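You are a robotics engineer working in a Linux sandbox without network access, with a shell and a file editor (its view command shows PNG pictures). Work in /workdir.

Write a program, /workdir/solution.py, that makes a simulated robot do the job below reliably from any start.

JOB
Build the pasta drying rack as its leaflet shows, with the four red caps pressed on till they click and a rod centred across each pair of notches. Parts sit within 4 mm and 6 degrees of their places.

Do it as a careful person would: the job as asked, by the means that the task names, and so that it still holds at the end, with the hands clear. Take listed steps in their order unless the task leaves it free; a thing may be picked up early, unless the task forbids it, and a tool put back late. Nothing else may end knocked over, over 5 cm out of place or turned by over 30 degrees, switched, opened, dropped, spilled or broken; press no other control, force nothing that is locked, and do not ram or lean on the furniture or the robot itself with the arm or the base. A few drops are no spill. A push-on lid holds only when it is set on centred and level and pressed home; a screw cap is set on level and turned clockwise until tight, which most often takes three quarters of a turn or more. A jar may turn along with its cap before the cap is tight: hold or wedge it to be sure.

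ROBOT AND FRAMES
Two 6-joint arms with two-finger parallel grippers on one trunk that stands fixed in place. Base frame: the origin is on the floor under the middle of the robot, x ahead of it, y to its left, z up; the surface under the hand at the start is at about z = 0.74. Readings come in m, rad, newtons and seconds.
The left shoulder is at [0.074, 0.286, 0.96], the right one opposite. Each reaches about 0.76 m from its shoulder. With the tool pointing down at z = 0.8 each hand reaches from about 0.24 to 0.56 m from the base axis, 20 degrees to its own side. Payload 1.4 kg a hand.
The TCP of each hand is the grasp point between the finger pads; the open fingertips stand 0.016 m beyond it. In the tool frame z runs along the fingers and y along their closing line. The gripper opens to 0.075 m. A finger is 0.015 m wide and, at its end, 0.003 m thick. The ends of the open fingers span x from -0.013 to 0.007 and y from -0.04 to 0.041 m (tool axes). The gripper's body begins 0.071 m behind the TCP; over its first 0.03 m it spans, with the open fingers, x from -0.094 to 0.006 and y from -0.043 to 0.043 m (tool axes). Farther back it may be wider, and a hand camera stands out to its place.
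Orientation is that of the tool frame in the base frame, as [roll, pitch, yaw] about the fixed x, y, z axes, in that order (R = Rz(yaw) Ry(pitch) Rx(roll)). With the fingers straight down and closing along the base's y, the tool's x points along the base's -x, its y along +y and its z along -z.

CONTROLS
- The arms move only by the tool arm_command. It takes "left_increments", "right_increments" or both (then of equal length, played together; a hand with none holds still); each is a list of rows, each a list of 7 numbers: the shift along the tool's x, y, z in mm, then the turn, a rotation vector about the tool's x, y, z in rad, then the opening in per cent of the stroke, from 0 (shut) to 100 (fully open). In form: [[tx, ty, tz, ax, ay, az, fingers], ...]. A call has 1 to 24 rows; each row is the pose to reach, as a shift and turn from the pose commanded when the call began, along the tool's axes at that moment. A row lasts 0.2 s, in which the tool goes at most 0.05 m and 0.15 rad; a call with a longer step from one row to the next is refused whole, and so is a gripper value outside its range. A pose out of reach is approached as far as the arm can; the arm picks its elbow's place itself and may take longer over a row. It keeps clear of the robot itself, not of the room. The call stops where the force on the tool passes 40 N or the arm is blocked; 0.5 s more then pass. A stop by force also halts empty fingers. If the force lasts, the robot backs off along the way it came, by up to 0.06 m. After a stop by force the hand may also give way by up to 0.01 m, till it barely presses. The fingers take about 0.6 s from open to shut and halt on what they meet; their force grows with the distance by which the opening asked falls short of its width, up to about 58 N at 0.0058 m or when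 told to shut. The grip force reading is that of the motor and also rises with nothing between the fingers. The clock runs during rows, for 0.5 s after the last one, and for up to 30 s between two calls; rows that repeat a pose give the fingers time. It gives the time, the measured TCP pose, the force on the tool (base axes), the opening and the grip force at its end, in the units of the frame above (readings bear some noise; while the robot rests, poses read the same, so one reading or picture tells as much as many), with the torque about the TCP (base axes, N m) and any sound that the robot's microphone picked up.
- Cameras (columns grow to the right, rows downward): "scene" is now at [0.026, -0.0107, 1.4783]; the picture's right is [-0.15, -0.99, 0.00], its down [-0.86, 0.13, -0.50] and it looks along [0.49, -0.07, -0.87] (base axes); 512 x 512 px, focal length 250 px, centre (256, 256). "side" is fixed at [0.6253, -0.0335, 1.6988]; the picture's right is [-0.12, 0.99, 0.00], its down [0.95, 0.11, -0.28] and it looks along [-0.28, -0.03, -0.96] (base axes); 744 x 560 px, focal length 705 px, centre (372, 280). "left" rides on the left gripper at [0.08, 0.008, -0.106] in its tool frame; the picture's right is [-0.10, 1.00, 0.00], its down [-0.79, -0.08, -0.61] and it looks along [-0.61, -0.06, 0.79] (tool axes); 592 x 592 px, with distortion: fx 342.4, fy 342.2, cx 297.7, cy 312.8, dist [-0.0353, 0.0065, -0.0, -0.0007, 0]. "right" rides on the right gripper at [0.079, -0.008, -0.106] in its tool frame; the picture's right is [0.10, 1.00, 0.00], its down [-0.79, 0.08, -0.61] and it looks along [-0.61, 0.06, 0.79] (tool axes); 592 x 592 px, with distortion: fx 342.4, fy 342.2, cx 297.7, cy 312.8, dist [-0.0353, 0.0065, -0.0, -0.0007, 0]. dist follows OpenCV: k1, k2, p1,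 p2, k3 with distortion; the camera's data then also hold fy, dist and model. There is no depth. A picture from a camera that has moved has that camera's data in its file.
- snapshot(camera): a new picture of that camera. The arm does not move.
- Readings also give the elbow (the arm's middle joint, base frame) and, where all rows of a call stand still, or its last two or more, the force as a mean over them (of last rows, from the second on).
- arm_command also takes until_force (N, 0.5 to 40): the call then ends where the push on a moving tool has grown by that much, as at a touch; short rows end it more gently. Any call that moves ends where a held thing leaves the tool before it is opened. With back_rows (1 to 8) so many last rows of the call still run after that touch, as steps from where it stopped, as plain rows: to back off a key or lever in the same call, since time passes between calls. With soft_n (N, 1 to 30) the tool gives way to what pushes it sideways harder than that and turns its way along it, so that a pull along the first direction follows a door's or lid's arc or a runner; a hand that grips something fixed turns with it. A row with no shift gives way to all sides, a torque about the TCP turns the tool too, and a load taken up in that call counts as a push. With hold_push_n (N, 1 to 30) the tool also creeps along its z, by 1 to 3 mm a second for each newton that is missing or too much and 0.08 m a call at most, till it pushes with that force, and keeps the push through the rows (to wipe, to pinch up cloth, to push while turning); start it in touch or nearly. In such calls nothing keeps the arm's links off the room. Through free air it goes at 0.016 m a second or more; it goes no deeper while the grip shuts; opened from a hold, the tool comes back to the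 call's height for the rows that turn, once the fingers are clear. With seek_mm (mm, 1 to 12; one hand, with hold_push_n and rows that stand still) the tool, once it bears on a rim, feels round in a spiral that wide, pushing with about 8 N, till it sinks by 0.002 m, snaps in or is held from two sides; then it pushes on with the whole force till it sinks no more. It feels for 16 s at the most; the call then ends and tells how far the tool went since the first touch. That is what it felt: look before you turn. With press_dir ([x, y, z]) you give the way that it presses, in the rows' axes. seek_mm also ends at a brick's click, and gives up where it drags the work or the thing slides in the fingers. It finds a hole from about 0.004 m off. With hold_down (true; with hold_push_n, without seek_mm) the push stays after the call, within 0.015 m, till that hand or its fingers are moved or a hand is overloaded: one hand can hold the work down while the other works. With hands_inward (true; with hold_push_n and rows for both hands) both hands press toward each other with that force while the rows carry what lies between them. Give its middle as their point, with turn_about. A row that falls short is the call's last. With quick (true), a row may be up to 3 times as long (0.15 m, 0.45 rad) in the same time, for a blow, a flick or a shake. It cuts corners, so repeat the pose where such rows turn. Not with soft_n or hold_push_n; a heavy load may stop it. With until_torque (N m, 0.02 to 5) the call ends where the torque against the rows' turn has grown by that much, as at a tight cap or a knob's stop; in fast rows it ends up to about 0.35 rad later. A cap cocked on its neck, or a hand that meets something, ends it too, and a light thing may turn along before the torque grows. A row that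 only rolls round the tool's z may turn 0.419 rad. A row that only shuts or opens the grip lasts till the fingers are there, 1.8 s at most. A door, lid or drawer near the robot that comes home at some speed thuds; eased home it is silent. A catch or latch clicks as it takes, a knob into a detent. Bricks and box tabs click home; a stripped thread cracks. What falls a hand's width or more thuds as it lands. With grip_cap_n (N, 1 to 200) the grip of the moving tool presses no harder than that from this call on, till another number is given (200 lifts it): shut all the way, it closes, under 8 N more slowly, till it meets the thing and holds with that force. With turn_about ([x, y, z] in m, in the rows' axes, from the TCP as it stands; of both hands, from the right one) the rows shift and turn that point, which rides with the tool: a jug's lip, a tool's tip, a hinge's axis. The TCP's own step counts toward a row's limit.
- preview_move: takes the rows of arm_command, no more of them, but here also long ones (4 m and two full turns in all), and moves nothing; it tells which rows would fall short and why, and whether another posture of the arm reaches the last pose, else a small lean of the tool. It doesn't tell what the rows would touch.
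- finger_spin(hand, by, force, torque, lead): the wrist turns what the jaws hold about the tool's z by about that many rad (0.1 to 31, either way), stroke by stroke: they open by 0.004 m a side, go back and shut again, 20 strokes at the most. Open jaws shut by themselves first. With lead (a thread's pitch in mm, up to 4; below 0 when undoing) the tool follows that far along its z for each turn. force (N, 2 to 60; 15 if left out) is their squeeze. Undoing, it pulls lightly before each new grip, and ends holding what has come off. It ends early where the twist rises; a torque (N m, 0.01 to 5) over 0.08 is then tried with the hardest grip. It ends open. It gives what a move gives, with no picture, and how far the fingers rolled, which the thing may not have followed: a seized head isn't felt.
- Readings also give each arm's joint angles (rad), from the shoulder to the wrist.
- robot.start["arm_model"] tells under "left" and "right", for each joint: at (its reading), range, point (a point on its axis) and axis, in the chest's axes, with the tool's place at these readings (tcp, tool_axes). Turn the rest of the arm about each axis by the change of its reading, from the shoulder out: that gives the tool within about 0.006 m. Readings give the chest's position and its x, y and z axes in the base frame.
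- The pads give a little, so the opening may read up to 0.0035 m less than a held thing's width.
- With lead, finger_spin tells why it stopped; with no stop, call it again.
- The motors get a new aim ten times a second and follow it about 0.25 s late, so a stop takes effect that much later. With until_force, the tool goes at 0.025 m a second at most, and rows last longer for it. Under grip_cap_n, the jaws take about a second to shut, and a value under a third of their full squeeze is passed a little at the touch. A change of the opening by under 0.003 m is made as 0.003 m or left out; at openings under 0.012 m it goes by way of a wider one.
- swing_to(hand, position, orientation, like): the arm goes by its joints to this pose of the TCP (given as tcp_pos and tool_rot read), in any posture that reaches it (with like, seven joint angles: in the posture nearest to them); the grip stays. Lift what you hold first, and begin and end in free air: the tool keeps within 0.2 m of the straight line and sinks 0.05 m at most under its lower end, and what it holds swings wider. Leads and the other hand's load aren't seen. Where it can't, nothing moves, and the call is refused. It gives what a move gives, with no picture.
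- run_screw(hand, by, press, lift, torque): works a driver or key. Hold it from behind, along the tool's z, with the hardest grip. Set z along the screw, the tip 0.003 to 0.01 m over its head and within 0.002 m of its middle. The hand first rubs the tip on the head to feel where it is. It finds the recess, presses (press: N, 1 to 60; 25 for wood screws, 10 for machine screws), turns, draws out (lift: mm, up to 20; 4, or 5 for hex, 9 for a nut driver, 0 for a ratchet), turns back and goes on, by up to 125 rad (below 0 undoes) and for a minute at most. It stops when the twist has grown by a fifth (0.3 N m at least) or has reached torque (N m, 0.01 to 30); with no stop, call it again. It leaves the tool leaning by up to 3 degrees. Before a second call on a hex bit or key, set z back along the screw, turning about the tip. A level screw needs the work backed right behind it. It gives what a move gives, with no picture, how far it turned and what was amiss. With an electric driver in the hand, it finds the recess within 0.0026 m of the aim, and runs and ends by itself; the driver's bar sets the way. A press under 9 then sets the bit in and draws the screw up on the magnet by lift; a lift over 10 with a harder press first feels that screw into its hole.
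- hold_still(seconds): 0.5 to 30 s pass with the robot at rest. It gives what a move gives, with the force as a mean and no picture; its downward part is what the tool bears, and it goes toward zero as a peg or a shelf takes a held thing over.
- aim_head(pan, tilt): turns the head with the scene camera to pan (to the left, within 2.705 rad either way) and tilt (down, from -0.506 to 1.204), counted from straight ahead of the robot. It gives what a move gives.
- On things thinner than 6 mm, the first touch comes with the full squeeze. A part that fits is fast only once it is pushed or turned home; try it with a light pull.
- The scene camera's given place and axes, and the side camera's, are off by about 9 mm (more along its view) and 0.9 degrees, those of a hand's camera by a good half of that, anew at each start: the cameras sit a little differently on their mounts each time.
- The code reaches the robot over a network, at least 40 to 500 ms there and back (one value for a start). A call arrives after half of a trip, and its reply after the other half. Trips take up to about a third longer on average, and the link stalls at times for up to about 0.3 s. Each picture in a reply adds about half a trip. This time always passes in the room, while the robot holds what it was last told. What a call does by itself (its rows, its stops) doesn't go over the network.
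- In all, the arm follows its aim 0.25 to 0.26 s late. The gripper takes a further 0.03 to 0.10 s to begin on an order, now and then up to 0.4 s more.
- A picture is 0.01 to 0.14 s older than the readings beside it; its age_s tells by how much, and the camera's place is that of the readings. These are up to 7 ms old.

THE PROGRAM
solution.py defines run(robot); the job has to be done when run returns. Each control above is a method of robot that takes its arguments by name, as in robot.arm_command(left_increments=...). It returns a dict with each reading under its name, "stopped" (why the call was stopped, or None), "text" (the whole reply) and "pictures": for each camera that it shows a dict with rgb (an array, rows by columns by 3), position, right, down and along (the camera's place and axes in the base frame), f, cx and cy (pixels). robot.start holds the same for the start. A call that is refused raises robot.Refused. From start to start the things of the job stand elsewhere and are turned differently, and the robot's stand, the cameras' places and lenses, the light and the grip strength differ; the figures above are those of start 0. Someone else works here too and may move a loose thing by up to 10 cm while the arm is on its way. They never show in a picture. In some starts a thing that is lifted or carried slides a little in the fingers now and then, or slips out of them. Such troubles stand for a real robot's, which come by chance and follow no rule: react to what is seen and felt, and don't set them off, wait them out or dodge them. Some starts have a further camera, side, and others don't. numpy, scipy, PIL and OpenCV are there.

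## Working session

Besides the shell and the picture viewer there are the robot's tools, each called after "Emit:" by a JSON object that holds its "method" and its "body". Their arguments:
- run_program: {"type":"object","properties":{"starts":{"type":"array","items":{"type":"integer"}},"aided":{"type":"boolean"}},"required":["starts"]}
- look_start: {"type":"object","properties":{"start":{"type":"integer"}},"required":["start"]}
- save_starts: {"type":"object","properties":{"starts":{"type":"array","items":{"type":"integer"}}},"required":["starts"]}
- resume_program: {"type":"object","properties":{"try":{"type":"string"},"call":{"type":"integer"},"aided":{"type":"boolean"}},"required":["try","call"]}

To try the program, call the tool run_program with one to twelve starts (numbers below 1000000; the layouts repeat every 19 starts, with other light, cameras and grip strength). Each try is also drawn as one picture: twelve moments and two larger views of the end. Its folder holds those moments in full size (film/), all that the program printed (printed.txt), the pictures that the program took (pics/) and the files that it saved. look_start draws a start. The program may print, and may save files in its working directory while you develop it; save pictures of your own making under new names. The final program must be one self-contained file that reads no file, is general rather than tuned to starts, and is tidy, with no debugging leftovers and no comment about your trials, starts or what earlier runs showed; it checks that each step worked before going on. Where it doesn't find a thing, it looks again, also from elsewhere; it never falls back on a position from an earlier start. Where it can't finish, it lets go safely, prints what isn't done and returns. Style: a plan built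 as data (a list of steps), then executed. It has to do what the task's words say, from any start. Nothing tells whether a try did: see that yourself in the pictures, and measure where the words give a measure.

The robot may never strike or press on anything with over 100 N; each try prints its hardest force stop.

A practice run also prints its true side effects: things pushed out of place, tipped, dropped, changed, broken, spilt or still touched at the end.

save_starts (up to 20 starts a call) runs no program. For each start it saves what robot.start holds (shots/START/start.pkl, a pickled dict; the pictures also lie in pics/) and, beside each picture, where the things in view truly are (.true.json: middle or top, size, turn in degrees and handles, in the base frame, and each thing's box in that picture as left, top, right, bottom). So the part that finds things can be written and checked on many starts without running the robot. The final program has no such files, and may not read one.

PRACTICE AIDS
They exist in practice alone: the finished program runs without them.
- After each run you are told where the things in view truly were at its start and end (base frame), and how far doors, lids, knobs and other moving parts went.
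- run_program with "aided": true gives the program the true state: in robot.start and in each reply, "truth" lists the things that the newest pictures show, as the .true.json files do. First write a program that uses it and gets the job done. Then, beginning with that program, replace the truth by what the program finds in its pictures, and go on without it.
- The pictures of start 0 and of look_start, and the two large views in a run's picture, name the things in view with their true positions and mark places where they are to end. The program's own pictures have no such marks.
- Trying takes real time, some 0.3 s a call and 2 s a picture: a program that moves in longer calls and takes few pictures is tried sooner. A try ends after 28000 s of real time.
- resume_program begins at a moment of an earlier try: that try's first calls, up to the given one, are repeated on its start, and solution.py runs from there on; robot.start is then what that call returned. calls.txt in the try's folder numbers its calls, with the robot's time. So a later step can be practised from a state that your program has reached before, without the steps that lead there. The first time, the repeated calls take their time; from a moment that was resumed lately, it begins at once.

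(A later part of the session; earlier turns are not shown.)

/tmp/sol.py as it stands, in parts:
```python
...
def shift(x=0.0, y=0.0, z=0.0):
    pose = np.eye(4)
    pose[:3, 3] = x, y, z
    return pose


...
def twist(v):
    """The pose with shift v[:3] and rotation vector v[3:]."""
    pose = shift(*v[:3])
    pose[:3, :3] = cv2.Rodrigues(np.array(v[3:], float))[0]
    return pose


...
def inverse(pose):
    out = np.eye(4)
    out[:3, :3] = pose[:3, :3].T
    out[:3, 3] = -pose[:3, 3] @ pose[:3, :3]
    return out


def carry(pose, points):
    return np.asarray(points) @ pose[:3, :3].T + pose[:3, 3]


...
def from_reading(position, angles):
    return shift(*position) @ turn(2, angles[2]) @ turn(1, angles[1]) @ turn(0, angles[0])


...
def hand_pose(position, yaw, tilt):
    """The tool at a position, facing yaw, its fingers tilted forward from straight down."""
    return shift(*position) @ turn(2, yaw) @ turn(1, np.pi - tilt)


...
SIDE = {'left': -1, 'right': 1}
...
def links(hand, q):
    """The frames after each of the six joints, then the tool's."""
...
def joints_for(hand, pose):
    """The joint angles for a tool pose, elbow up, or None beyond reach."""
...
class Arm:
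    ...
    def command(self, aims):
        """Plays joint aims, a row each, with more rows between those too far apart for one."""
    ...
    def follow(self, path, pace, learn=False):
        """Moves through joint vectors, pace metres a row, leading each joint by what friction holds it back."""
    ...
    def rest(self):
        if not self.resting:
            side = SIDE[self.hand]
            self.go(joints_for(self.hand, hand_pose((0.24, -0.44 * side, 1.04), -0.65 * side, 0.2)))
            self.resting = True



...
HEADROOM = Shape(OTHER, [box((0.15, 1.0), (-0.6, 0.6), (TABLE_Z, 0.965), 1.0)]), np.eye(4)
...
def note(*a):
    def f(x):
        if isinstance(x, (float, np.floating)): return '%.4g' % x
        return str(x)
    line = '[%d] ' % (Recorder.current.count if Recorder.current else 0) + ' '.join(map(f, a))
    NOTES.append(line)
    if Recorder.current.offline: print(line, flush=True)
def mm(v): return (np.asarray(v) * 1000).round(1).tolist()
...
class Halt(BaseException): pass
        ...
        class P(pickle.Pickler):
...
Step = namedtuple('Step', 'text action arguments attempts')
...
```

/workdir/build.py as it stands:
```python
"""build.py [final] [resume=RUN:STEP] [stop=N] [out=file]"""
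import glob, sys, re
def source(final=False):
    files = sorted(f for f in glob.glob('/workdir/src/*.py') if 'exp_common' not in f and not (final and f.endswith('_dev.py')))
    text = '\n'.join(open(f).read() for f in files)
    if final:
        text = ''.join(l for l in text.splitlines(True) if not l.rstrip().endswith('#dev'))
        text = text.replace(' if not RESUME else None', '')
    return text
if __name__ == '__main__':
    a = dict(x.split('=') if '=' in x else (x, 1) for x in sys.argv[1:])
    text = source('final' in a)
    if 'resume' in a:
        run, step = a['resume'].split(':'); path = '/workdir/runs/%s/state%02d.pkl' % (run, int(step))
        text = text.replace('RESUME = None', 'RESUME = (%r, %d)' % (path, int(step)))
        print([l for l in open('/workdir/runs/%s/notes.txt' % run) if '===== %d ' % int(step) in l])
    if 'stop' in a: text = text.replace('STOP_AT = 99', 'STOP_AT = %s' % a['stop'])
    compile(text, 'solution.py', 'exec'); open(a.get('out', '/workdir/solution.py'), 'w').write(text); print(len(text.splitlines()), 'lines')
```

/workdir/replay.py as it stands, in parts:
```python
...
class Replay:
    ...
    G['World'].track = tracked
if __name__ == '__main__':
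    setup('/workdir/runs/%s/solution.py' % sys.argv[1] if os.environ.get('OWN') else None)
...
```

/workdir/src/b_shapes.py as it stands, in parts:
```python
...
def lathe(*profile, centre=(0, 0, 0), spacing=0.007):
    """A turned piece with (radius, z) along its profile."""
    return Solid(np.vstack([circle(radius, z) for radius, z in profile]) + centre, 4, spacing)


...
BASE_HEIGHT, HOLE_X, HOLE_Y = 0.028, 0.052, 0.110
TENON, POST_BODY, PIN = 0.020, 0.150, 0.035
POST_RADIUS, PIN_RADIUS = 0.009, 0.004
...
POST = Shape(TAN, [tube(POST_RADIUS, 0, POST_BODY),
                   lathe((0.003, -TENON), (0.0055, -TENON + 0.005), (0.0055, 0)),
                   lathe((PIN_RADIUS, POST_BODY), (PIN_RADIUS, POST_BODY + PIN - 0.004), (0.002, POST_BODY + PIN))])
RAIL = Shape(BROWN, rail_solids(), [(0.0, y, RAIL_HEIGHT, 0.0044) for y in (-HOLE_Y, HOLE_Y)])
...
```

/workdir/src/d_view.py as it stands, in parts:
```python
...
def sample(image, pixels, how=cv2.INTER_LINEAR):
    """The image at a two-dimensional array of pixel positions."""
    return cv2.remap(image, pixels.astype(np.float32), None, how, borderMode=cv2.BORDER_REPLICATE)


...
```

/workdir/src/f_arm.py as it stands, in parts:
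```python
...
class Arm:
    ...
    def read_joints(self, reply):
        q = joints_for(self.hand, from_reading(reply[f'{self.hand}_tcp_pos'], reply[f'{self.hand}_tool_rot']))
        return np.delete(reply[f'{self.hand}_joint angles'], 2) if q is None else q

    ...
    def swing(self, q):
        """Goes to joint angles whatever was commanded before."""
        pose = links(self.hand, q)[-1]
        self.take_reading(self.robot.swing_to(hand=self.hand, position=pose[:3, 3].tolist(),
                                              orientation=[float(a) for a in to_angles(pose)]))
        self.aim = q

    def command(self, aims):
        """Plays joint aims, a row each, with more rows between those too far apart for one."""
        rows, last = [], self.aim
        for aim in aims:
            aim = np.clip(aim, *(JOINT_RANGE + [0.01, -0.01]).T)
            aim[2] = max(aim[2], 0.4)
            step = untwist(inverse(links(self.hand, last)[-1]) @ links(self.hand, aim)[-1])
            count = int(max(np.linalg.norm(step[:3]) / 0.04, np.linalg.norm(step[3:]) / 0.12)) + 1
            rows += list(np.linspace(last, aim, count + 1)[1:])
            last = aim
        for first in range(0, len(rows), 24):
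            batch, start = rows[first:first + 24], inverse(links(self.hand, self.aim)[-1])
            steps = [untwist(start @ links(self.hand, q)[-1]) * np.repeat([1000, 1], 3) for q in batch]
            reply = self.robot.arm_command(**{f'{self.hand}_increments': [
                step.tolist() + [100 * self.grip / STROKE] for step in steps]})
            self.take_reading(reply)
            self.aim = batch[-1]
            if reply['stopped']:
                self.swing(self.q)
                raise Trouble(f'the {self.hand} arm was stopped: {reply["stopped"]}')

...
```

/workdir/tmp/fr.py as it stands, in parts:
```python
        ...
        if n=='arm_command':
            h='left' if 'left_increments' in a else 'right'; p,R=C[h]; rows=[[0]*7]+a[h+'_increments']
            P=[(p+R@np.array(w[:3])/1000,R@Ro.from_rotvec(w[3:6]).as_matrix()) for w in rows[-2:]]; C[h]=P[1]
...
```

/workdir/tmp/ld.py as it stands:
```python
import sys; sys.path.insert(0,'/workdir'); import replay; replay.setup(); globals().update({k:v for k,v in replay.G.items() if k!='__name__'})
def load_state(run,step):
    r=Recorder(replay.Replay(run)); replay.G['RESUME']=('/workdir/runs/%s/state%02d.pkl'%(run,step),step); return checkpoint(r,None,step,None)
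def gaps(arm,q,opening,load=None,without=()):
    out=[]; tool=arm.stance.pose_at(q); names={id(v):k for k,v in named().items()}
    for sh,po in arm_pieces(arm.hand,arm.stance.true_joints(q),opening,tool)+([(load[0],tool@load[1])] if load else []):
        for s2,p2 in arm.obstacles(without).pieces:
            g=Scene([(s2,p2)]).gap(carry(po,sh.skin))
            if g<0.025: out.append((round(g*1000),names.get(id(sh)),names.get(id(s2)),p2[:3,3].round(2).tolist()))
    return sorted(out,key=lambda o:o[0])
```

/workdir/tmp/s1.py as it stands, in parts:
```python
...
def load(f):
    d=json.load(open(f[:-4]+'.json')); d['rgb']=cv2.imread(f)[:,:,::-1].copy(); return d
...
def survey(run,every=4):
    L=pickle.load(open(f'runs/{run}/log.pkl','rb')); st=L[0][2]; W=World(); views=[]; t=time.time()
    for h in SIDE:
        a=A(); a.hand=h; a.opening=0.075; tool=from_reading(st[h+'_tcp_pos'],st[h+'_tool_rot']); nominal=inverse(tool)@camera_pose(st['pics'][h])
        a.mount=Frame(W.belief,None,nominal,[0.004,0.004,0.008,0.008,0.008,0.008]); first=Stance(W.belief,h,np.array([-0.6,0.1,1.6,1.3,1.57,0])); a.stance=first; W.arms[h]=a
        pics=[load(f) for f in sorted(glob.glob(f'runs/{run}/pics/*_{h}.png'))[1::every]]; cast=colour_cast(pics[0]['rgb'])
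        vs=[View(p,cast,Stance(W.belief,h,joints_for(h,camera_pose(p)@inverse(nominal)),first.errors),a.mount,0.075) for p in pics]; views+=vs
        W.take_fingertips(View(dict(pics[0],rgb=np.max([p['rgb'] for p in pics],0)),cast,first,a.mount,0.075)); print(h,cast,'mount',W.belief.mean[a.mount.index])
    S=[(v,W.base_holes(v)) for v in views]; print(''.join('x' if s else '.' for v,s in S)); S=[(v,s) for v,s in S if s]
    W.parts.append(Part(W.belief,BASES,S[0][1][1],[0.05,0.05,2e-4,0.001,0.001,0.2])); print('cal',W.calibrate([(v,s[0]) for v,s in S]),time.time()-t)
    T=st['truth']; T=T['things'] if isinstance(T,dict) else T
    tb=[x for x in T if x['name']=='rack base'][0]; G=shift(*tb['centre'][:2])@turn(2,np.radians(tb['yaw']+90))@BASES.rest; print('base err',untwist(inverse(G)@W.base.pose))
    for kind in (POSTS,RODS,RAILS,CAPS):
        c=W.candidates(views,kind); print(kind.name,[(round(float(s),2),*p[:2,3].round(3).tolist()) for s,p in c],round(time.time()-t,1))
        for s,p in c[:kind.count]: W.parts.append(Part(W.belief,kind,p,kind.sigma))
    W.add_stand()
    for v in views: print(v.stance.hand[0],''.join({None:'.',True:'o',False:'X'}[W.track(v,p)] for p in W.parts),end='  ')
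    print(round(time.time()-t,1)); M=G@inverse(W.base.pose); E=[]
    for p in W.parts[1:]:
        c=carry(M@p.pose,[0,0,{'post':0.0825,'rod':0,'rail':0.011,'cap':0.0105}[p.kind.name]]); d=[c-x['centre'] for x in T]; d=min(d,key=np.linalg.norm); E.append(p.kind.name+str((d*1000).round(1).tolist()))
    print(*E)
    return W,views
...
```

View /workdir/tmp/m.png

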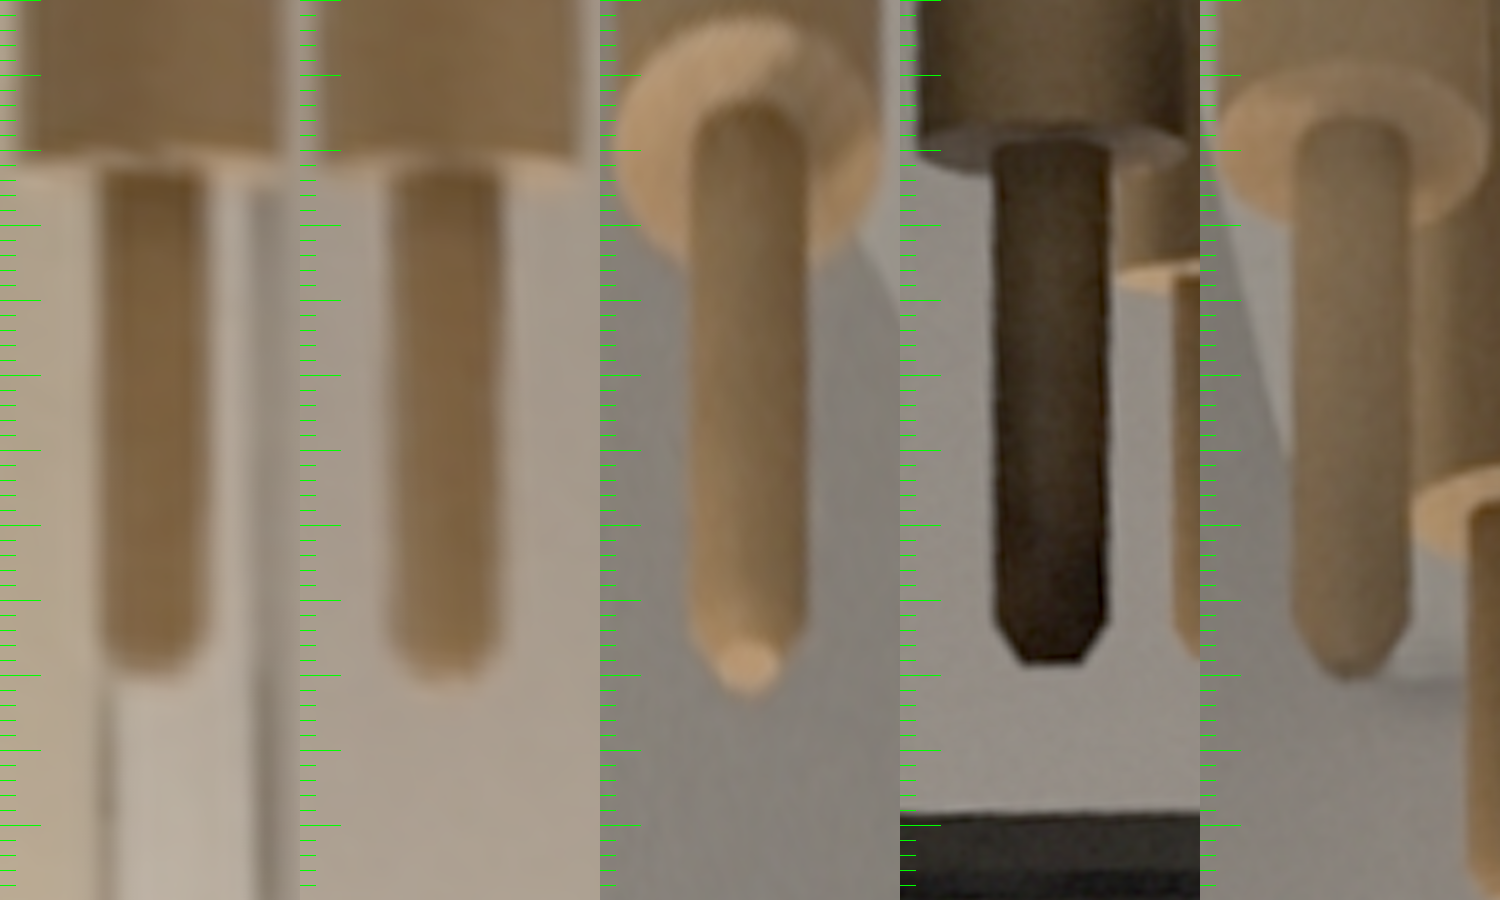

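```bash
cd /workdir; rm src/zx_dev.py; python3 - <<'EOF'
p='/workdir/src/b_shapes.py'; s=open(p).read()
s=s.replace("TENON, POST_BODY, PIN = 0.020, 0.150, 0.035","TENON, POST_BODY, PIN = 0.021, 0.150, 0.034")
s=s.replace("lathe((0.003, -TENON), (0.0055, -TENON + 0.005), (0.0055, 0))","lathe((0.0045, -TENON), (0.0059, -TENON + 0.002), (0.0059, 0))").replace("POST_BODY + PIN - 0.004","POST_BODY + PIN - 0.003")
open(p,'w').write(s)
EOF
cat > tmp/lag.py <<'EOF'
from ld import *
def trace(run):
    L=pickle.load(open(f'runs/{run}/log.pkl','rb')); aim={}; q={}; out=[]; first=replay.Replay(run).first
    for k,(n,a,r) in enumerate(L):
        if n=='swing_to': aim[a['hand']]=from_reading(a['position'],a['orientation'])
        if n=='arm_command':
            h='left' if 'left_increments' in a else 'right'
            if h not in aim: continue
            rows=np.array(a[h+'_increments']); P=[aim[h]]+[aim[h]@twist(x[:6]/np.repeat([1000,1],3)) for x in rows]; aim[h]=P[-1]
            A=np.array([joints_for(h,p) for p in P]); qq=joints_for(h,from_reading(r[h+'_tcp_pos'],r[h+'_tool_rot'])); out.append((k+first,h,A,qq,q.get(h,qq),r))
        for h in SIDE:
            if h+'_tcp_pos' in r: q[h]=joints_for(h,from_reading(r[h+'_tcp_pos'],r[h+'_tool_rot']))
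    return out
if __name__=='__main__':
  for k,h,A,q,q0,r in trace(sys.argv[1]):
    if k>=int(sys.argv[2]): print(k,h[0],len(A)-1,'q',q.round(2),'lastrow',np.round((A[-1]-A[-2])*1000).astype(int),'lag',np.round((A[-1]-q)*1000,1),'moved',np.round((q-q0)*1000).astype(int))
EOF
python3 tmp/lag.py 010_start0 20
```

```text
20 r 16 q [ 1.12 -0.21  1.82  1.26  2.    1.  ] lastrow [ 52 -48  56  -6  28  65] lag [  6.7 -11.7  11.7  -5.8   7.6  10.2] moved [ 778 -720  842  -89  430  970]
22 r 22 q [-0.66 -0.15  1.71  1.38  1.57 -0.01] lastrow [-85   3  -5   6 -21 -48] lag [ -5.6   9.3 -11.9  13.6 -13.7  -8.1] moved [-1778    62  -104   116  -431 -1006]
23 l 15 q [-0.48 -0.44  1.96  1.44  1.1  -1.21] lastrow [ 13 -19  17   4 -33 -85] lag [ 6.2 -4.9  6.4 11.  -6.4 -6.5] moved [  184  -272   241    51  -472 -1196]
25 l 12 q [ 0.28 -0.03  1.68  1.18  1.19 -0.83] lastrow [ 68  35 -25 -24   8  35] lag [  6.9   4.3  -7.1 -15.3  14.   12.8] moved [ 754  402 -281 -258   90  379]
27 l 9 q [ 0.35 -0.03  1.64  1.33  1.58  0.02] lastrow [  9   0  -4  19  49 106] lag [ 4.   1.1 -9.2 11.1 10.9  9.8] moved [ 73   2 -39 152 390 853]
29 l 8 q [0.87 0.07 1.55 1.43 1.58 0.03] lastrow [ 74  14 -13  14   0   0] lag [  4.2  10.4 -13.2  10.7   6.2   5. ] moved [523 102 -93  99   2   3]
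31 l 5 q [0.73 0.27 1.32 1.26 1.58 0.02] lastrow [-34  47 -57 -42   0  -2] lag [ -1.8   9.9 -11.3  -9.6   5.6  -8.3] moved [-138  198 -230 -167    1   -8]
33 l 9 q [ 1.19 -0.01  1.64  1.18  1.96  0.85] lastrow [ 57 -34  41 -10  48 105] lag [ 4.9 -8.6  6.4 -8.4 11.4 12.3] moved [ 453 -275  324  -79  382  832]
35 l 9 q [ 0.75 -0.29  1.9   1.03  1.59  0.03] lastrow [ -55  -35   33  -20  -47 -103] lag [ -4.7 -11.3  13.1 -14.9 -13.1 -10.7] moved [-438 -284  258 -152 -372 -821]
37 l 18 q [-0.66 -0.15  1.72  1.38  1.57 -0.01] lastrow [-83   8 -11  21  -1  -2] lag [ -4.5  10.5 -16.9  14.4  -6.9  -5.1] moved [-1410   141  -183   348   -24   -44]
38 r 6 q [-0.32 -0.09  1.72  1.09  1.58 -0.05] lastrow [ 69  10   3 -59   1  -7] lag [  9.8   3.7  14.  -16.6  10.7  -3.3] moved [ 341   60   14 -290    6  -38]
39 r 8 q [-0.07 -0.27  2.17  0.6   1.63  0.08] lastrow [ 36 -25  64 -70   7  18] lag [  9.8  -5.3   6.8 -13.3  12.5   8.4] moved [ 247 -187  451 -487   49  125]
41 r 16 q [-0.06 -0.19  2.37  0.34  1.63  0.08] lastrow [  1   8  15 -23   0   0] lag [  6.3   2.7  12.4 -13.9   6.3   3.7] moved [  11   80  196 -262    9    4]
43 r 6 q [-0.06 -0.18  2.42  0.28  1.62  0.08] lastrow [  0   2  10 -14  -1   0] lag [  3.9   6.8  10.9 -18.2  -5.1   1.8] moved [  1  17  51 -61 -10   0]
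44 r 3 q [-0.06 -0.18  2.42  0.28  1.63  0.08] lastrow [0 0 0 0 0 0] lag [ -0.4   5.3   9.  -14.   -6.8   2.4] moved [ 4  1  2 -4  2 -1]
45 r 16 q [-0.06 -0.27  2.18  0.6   1.62  0.08] lastrow [  0  -3 -22  26   0   0] lag [  1.1  -5.7 -17.6  12.6  -6.5   0.7] moved [  -2  -93 -240  328   -1    1]
47 r 11 q [ 0.2  -0.04  1.84  0.95  1.95  0.49] lastrow [ 26  23 -35  35  32  40] lag [ -0.9  12.1 -19.8  15.8   1.9   2.8] moved [ 261  228 -339  345  323  409]
48 r 20 q [ 0.65  0.67  1.19  0.63  1.52 -0.04] lastrow [ 24  37 -35 -17 -23 -28] lag [  5.   13.9 -13.4 -19.1  -6.2  -8.3] moved [ 448  709 -655 -318 -432 -531]
50 r 2 q [ 0.66  0.69  1.19  0.61  1.52 -0.04] lastrow [  4  17   1 -20   3  -2] lag [  3.4  13.6  -9.6 -12.1   6.4  -8.5] moved [  6  18  -3 -19   9  -2]
52 r 5 q [ 0.66  0.7   1.2   0.61  1.52 -0.04] lastrow [  2   3  10 -12   4   4] lag [  3.2   9.1  14.7 -19.    8.1   6.5] moved [ 0  9 10 -2 -1  2]
54 r 6 q [ 0.65  0.7   1.2   0.6   1.52 -0.04] lastrow [  2   3  10 -12   4   4] lag [  2.4   7.4   4.  -10.8   7.3   6.6] moved [-1  1  7 -9 -1 -1]
56 r 7 q [ 0.65  0.7   1.19  0.61  1.52 -0.04] lastrow [  2   3  10 -12   4   4] lag [ 1.7 11.2  0.6 -9.8  5.2  4.5] moved [ -1  -1 -14  10   2   2]
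58 r 7 q [ 0.65  0.7   1.17  0.63  1.52 -0.04] lastrow [  2   3  10 -12   4   4] lag [  3.2  10.8   9.4 -17.5   9.5   5.3] moved [ -1   4 -19  14  -6  -3]
60 r 7 q [ 0.65  0.7   1.21  0.58  1.52 -0.04] lastrow [ 0  2  7 -9  0  0] lag [  2.1  14.2  17.4 -25.9   7.4   3.7] moved [  2   5  37 -45   5   1]
62 r 5 q [ 0.65  0.73  1.18  0.59  1.52 -0.04] lastrow [ 0 10 -6  4  1 -1] lag [ 2.7 18.6  0.3 10.   9.5  1.2] moved [  1  30 -29  11   0   0]
63 r 3 q [ 0.65  0.75  1.19  0.58  1.52 -0.04] lastrow [ 0  7  5 12  0  0] lag [ 3.1 25.8  7.7 56.6 10.7  0.6] moved [  0  14   7 -10   0   0]
65 r 3 q [ 0.65  0.75  1.19  0.58  1.52 -0.04] lastrow [ -1 -10  -1 -19  -3   0] lag [ 0.2 -2.7  2.5  3.4  1.  -0.4] moved [ 0  0  1 -4  0  0]
66 r 3 q [ 0.65  0.75  1.19  0.58  1.52 -0.04] lastrow [0 0 0 0 0 0] lag [ 0.8 -1.1 -1.5  5.7  1.4  0.2] moved [-1 -2  4 -2  0 -1]
67 r 18 q [ 0.65  0.75  0.89  0.87  1.52 -0.04] lastrow [  0   4 -26  22   0   0] lag [ -0.2  23.4 -33.5  28.4  -0.8  -0.9] moved [  -2   -1 -296  290    1   -1]
69 r 3 q [0.67 0.65 0.95 0.91 1.59 0.14] lastrow [  8 -43  21  28  33  92] lag [ 2.1 -8.7 -2.9 19.5  8.2  9. ] moved [ 14 -99  60  42  66 181]
70 r 11 q [ 0.    0.24  1.41  1.08  1.56 -0.14] lastrow [-66 -41  45  17  -3 -27] lag [ -0.1 -15.1  10.1   6.2  -3.9  -4.7] moved [-663 -409  451  174  -31 -277]
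71 r 3 q [-0.05  0.23  1.59  1.02  1.55 -0.06] lastrow [-28  -6  96 -33  -2  38] lag [ -4.2 -16.8  14.9 -15.7  -9.9   4.6] moved [-56 -10 184 -66  -4  77]
73 r 16 q [-0.05  0.25  1.8   0.79  1.55 -0.06] lastrow [  0   4  16 -19   0   0] lag [ -1.7   9.6   9.4 -12.6 -11.2   4.4] moved [   1   27  208 -230   -1    1]
75 r 5 q [-0.05  0.25  1.82  0.77  1.56 -0.06] lastrow [  2   4   9 -12   4   4] lag [ 0.7 14.4  3.  -6.7  1.8  6. ] moved [  5  -2  18 -17   5   0]
77 r 4 q [-0.05  0.26  1.85  0.73  1.55 -0.06] lastrow [  0   6   9 -12  -2   0] lag [  1.8  16.5  -0.9  -5.  -10.3   4. ] moved [  0  12  35 -43  -5   2]
78 r 3 q [-0.05  0.27  1.85  0.73  1.55 -0.06] lastrow [0 0 0 0 0 0] lag [ 2.5 14.3 -1.4 -5.4 -8.1  4.7] moved [-1  2  1  0 -2 -1]
79 r 16 q [-0.05  0.22  1.61  1.01  1.55 -0.06] lastrow [  0  -1 -23  25   0   0] lag [  2.  -11.7 -20.9  17.5  -8.2   4.2] moved [   0  -47 -237  284    0    0]
81 r 4 q [0.01 0.25 1.5  1.16 1.65 0.03] lastrow [ 21  11 -38  51  34  30] lag [  4.9  14.  -20.   18.9   9.7   8.8] moved [  59   33 -110  147   96   88]
82 r 11 q [ 0.27  0.62  1.18  1.04  1.54 -0.08] lastrow [ 26  36 -32 -12 -11 -11] lag [  5.3  12.2 -14.2 -10.1  -7.2  -5.9] moved [ 260  363 -321 -121 -108 -110]
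84 r 3 q [ 0.27  0.62  1.22  1.    1.54 -0.09] lastrow [  2   2  17 -21   1  -1] lag [  3.8  12.3   5.3 -14.4  -5.6  -3.3] moved [  2   2  38 -40   0  -4]
86 r 6 q [ 0.27  0.61  1.26  0.95  1.53 -0.08] lastrow [  2   3  11 -12   4   4] lag [  3.1   5.8   1.3 -10.6   6.4   7.9] moved [  0  -4  40 -43  -3   1]
88 r 6 q [ 0.27  0.61  1.26  0.95  1.54 -0.08] lastrow [  2   3  11 -12   4   4] lag [  2.1   1.2   8.9 -14.6   6.4   9. ] moved [ 0 -7  3 -7  1  0]
90 r 5 q [ 0.27  0.61  1.27  0.94  1.54 -0.08] lastrow [ 0  4  6 -9  1  1] lag [  2.5  18.2  27.  -42.2   6.7   9.3] moved [  1   0   9 -10   2   3]
92 r 8 q [ 0.27  0.6   1.29  0.9   1.54 -0.08] lastrow [  0   5   8 -11   0   0] lag [  3.7  39.6  35.6 -44.4   9.6   6.3] moved [  0  -9  22 -37  -1   3]
93 r 3 q [ 0.28  0.59  1.31  0.89  1.54 -0.08] lastrow [0 6 4 5 0 0] lag [  2.3  64.4  31.7 -16.5   7.7   3.8] moved [  1  -8  15 -13   2   2]
95 r 3 q [ 0.27  0.59  1.31  0.89  1.54 -0.08] lastrow [ -1 -22  -9   5  -3  -2] lag [ 1.9  0.2  7.  -4.9  3.1  0.1] moved [-2 -3 -3  3 -4 -1]
96 r 3 q [ 0.27  0.59  1.31  0.89  1.54 -0.08] lastrow [0 0 0 0 0 0] lag [ 3.5  1.5  4.4 -2.5  2.1 -0.3] moved [-2 -1  3 -2  1  0]
97 r 19 q [ 0.27  0.6   0.97  1.2   1.54 -0.08] lastrow [  0   5 -27  22   0   0] lag [  0.7  20.9 -24.8  22.4   1.6   0.4] moved [   1   14 -335  307    0   -2]
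```

```bash
cd /workdir; cat > src/zx_dev.py <<'EOF'

def probe(world, attempt):
    arm = world.arms['right']; world.fixtures.append(HEADROOM); world.arms['left'].rest(); world.fixtures.pop()
    T = hand_pose((0.40, -0.12, 1.02), 0.5, 0.4); arm.follow([joints_for('right', T)], 0.04)
    lead = np.array([0, 0.01, 0.01, -0.012, 0, 0])
    for rep, (step, rows, n) in enumerate([(0.001, 1, 14), (0.001, 1, 14), (0.003, 1, 8), (0.003, 1, 8), (0.003, 4, 8), (0.006, 1, 4), (0.006, 1, 4)]):
        arm.command([joints_for('right', shift(z=0.015) @ T) - lead, joints_for('right', T) + lead])
        for k in range(1, n + 1):
            P = shift(z=-step * k) @ T
            arm.command(np.linspace(arm.aim, joints_for('right', P) + lead, rows + 1)[1:])
            note(rep, k, mm(arm.aim - arm.q), mm(carry(links('right', arm.q)[-1] @ inverse(P), P[:3, 3] - [0, 0, 0.14]) - P[:3, 3] + [0, 0, 0.14]))
def make_plan():
    return [Step('probe', probe, (), 1)]
EOF
python3 build.py; rm src/zx_dev.py
```

```text
1545 lines
```

Emit:
{"method": "run_program", "body": {"starts": [0], "aided": true}}

```text
start 0: the program ran to its end; ended at 68 s after 71 calls; force stops 0; side effects: none; picture: runs/013_start0/film.png
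truly, at the start (base frame, m): rack base middle [0.454, -0.064, 0.754], turned -90.0 degrees; rack post middle [0.373, -0.328, 0.848], turned -80.0 degrees; rack post middle [0.424, -0.318, 0.848], turned -80.0 degrees; rack post middle [0.475, -0.309, 0.848], turned -80.0 degrees; rack post middle [0.526, -0.299, 0.848], turned -80.0 degrees; notched rail middle [0.352, -0.084, 0.751], turned -91.0 degrees; notched rail middle [0.258, -0.04, 0.751], turned -77.0 degrees; drying rod middle [0.418, 0.234, 0.758], turned -95.0 degrees; drying rod middle [0.416, 0.207, 0.758], turned -95.0 degrees; drying rod middle [0.413, 0.18, 0.758], turned -95.0 degrees; drying rod middle [0.411, 0.153, 0.758], turned -95.0 degrees; drying rod middle [0.409, 0.126, 0.758], turned -95.0 degrees; drying rod middle [0.406, 0.099, 0.758], turned -95.0 degrees; post cap middle [0.233, -0.236, 0.75], turned 161.0 degrees; post cap middle [0.282, -0.227, 0.75], turned 61.0 degrees; post cap middle [0.249, -0.303, 0.75], turned 89.0 degrees
truly, at the end (base frame, m): rack base middle [0.454, -0.064, 0.754], turned -90.0 degrees; rack post middle [0.373, -0.328, 0.848], turned -80.0 degrees; rack post middle [0.424, -0.318, 0.848], turned -80.0 degrees; rack post middle [0.475, -0.309, 0.848], turned -80.0 degrees; rack post middle [0.526, -0.299, 0.848], turned -80.0 degrees; notched rail middle [0.352, -0.084, 0.751], turned -91.0 degrees; notched rail middle [0.258, -0.04, 0.751], turned -77.0 degrees; drying rod middle [0.418, 0.234, 0.758], turned -95.0 degrees; drying rod middle [0.416, 0.207, 0.758], turned -95.0 degrees; drying rod middle [0.413, 0.18, 0.758], turned -95.0 degrees; drying rod middle [0.411, 0.153, 0.758], turned -95.0 degrees; drying rod middle [0.409, 0.126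, 0.758], turned -95.0 degrees; drying rod middle [0.406, 0.099, 0.758], turned -95.0 degrees; post cap middle [0.233, -0.236, 0.75], turned 161.0 degrees; post cap middle [0.282, -0.227, 0.75], turned 61.0 degrees; post cap middle [0.249, -0.303, 0.75], turned 89.0 degrees
```

```bash
cd /workdir; R=$(ls -d runs/* | tail -1); echo $R; cut -d' ' -f2- $R/notes.txt | tr -d ','
```

```text
runs/013_start0
===== 0 probe clock 1.8 cpu 0.3954
0 1 [-0.9 4.7 4.7 -7.3 -2.2 -1.2] [-0.3 -0.4 -3.3]
0 2 [-0.7 4.0 7.1 -9.1 -1.7 -0.1] [-0.2 -0.4 -2.9]
0 3 [-0.3 2.5 8.0 -11.5 -2.0 -0.6] [-0.8 -0.9 -3.3]
0 4 [-1.0 2.5 10.0 -13.5 -1.9 -0.3] [-1.0 -0.7 -2.8]
0 5 [-0.4 3.4 1.6 -8.9 -1.7 0.2] [-1.9 -1.4 -4.8]
0 6 [-0.4 1.6 7.6 -12.2 -2.4 -1.6] [-1.3 -1.1 -3.8]
0 7 [-1.1 1.5 6.1 -10.6 -1.9 -0.4] [-1.4 -0.8 -4.2]
0 8 [-0.2 2.1 3.8 -8.8 -2.3 -1.4] [-1.3 -1.2 -4.6]
0 9 [-1.2 0.0 8.0 -11.0 -2.0 -0.5] [-1.1 -0.6 -4.2]
0 10 [-1.8 0.0 2.8 -7.8 -2.2 -1.0] [-1.7 -0.8 -5.6]
0 11 [-1.5 -1.2 8.1 -12.9 -2.1 -0.8] [-1.8 -0.9 -4.7]
0 12 [-2.0 -1.5 7.3 -11.8 -2.3 -1.2] [-1.8 -0.7 -5.0]
0 13 [-1.5 -1.9 6.2 -10.3 -2.1 -0.8] [-1.6 -0.8 -5.4]
0 14 [-1.5 -2.2 9.0 -12.8 -2.1 -0.8] [-1.6 -0.8 -4.8]
1 1 [-1.5 3.2 11.8 -15.0 -1.7 0.1] [-1.0 -0.4 -2.1]
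1 2 [-1.7 1.8 12.1 -14.9 -2.1 -1.0] [-1.0 -0.4 -2.5]
1 3 [-1.6 2.6 9.5 -13.1 -2.1 -0.9] [-1.1 -0.5 -2.9]
1 4 [-1.9 0.6 10.8 -14.4 -2.2 -1.1] [-1.4 -0.5 -3.3]
1 5 [-2.4 0.2 11.3 -14.5 -2.4 -1.6] [-1.4 -0.3 -3.3]
1 6 [-0.5 1.1 7.7 -12.7 -2.5 -1.7] [-1.5 -1.2 -4.0]
1 7 [-1.0 -0.6 6.9 -12.3 -1.9 -0.3] [-1.8 -1.1 -4.8]
1 8 [-1.9 -1.8 8.8 -13.0 -2.3 -1.1] [-1.7 -0.7 -4.7]
1 9 [-0.4 -1.8 6.5 -12.6 -2.1 -0.6] [-2.1 -1.6 -5.4]
1 10 [-1.2 -1.8 9.6 -13.8 -2.7 -2.3] [-1.6 -1.0 -4.5]
1 11 [-1.1 -3.4 12.4 -15.0 -2.0 -0.4] [-1.3 -0.8 -4.3]
1 12 [-1.2 -4.0 9.7 -13.6 -2.4 -1.4] [-1.8 -1.1 -5.3]
1 13 [-1.2 -3.1 7.7 -12.6 -2.4 -1.4] [-2.0 -1.2 -5.5]
1 14 [-1.2 -3.6 12.3 -16.7 -2.4 -1.4] [-2.0 -1.2 -4.5]
2 1 [-1.6 2.1 14.6 -15.6 -2.1 -0.9] [-0.5 -0.2 -1.7]
2 2 [-1.1 0.3 12.6 -16.9 -2.9 -0.4] [-1.4 -1.2 -3.0]
2 3 [-3.5 0.3 8.6 -12.9 -3.8 -2.6] [-1.7 -0.4 -4.0]
2 4 [-0.9 -3.4 9.7 -14.2 -2.3 -1.1] [-1.9 -1.3 -5.1]
2 5 [-1.3 -2.0 6.8 -12.7 -2.1 -0.6] [-2.3 -1.3 -5.4]
2 6 [-1.5 -4.0 7.3 -11.2 -2.1 -0.8] [-1.9 -1.0 -5.9]
2 7 [-0.8 -6.8 7.3 -13.5 -2.3 -1.0] [-2.8 -1.8 -7.0]
2 8 [-1.7 -6.7 6.9 -11.1 -2.2 -0.9] [-2.3 -1.2 -7.0]
3 1 [-0.4 3.0 10.7 -14.6 -2.4 -1.6] [-1.0 -1.0 -2.5]
3 2 [-0.6 -0.8 13.4 -15.6 -2.5 -1.8] [-0.9 -0.8 -3.1]
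3 3 [-1.5 -3.4 11.9 -15.5 -2.9 -2.6] [-1.6 -0.9 -4.5]
3 4 [-0.6 -3.3 12.6 -14.2 -2.5 -1.8] [-0.9 -0.9 -4.2]
3 5 [-1.6 -4.8 9.5 -12.6 -2.5 -1.8] [-1.7 -0.9 -5.6]
3 6 [-0.4 -6.5 13.2 -14.7 -2.1 -0.7] [-1.2 -1.1 -5.2]
3 7 [-1.4 -6.8 10.8 -13.9 -2.9 -2.5] [-1.9 -1.1 -6.0]
3 8 [-2.6 -7.7 13.9 -16.1 -2.6 -1.8] [-2.0 -0.6 -5.5]
4 1 [-0.8 0.6 8.4 -10.0 -2.2 -1.0] [-0.4 -0.5 -3.8]
4 2 [-1.2 1.1 3.9 -7.9 -2.3 -1.4] [-1.2 -0.7 -4.9]
4 3 [-0.9 -1.4 5.4 -7.0 -2.2 -1.2] [-0.6 -0.5 -5.3]
4 4 [-1.3 -2.1 2.1 -6.0 -2.4 -1.5] [-1.4 -0.8 -6.5]
4 5 [-1.1 -3.3 5.5 -8.2 -2.3 -1.3] [-1.2 -0.8 -6.0]
4 6 [0.6 -4.6 4.0 -7.4 0.3 0.2] [-1.6 -1.0 -6.9]
4 7 [-1.0 -6.2 5.7 -9.4 -1.4 -1.2] [-2.1 -1.0 -7.1]
4 8 [-0.2 -6.2 4.9 -8.6 -1.0 -0.4] [-2.0 -1.3 -7.3]
5 1 [-1.3 1.4 3.0 -7.4 -0.4 0.4] [-1.4 -0.4 -5.0]
5 2 [-2.6 -1.8 2.5 -6.7 -0.3 -1.8] [-2.1 0.1 -6.3]
5 3 [-0.9 -4.3 1.2 -4.9 -1.7 -2.1] [-1.7 -0.8 -7.5]
5 4 [-1.5 -4.8 1.1 -4.3 -1.9 -2.7] [-1.8 -0.6 -7.7]
6 1 [0.6 -0.8 6.8 -12.0 0.1 -0.7] [-1.8 -1.1 -4.9]
6 2 [-1.9 -4.9 10.4 -15.5 -0.3 -1.1] [-2.6 -0.6 -5.5]
6 3 [0.3 -7.1 6.8 -11.7 -0.2 -0.9] [-2.4 -1.4 -7.2]
6 4 [-0.4 -8.2 8.1 -11.9 -0.5 -1.6] [-2.4 -1.1 -7.2]
===== 1 end clock 68.4 cpu 0.5744
```

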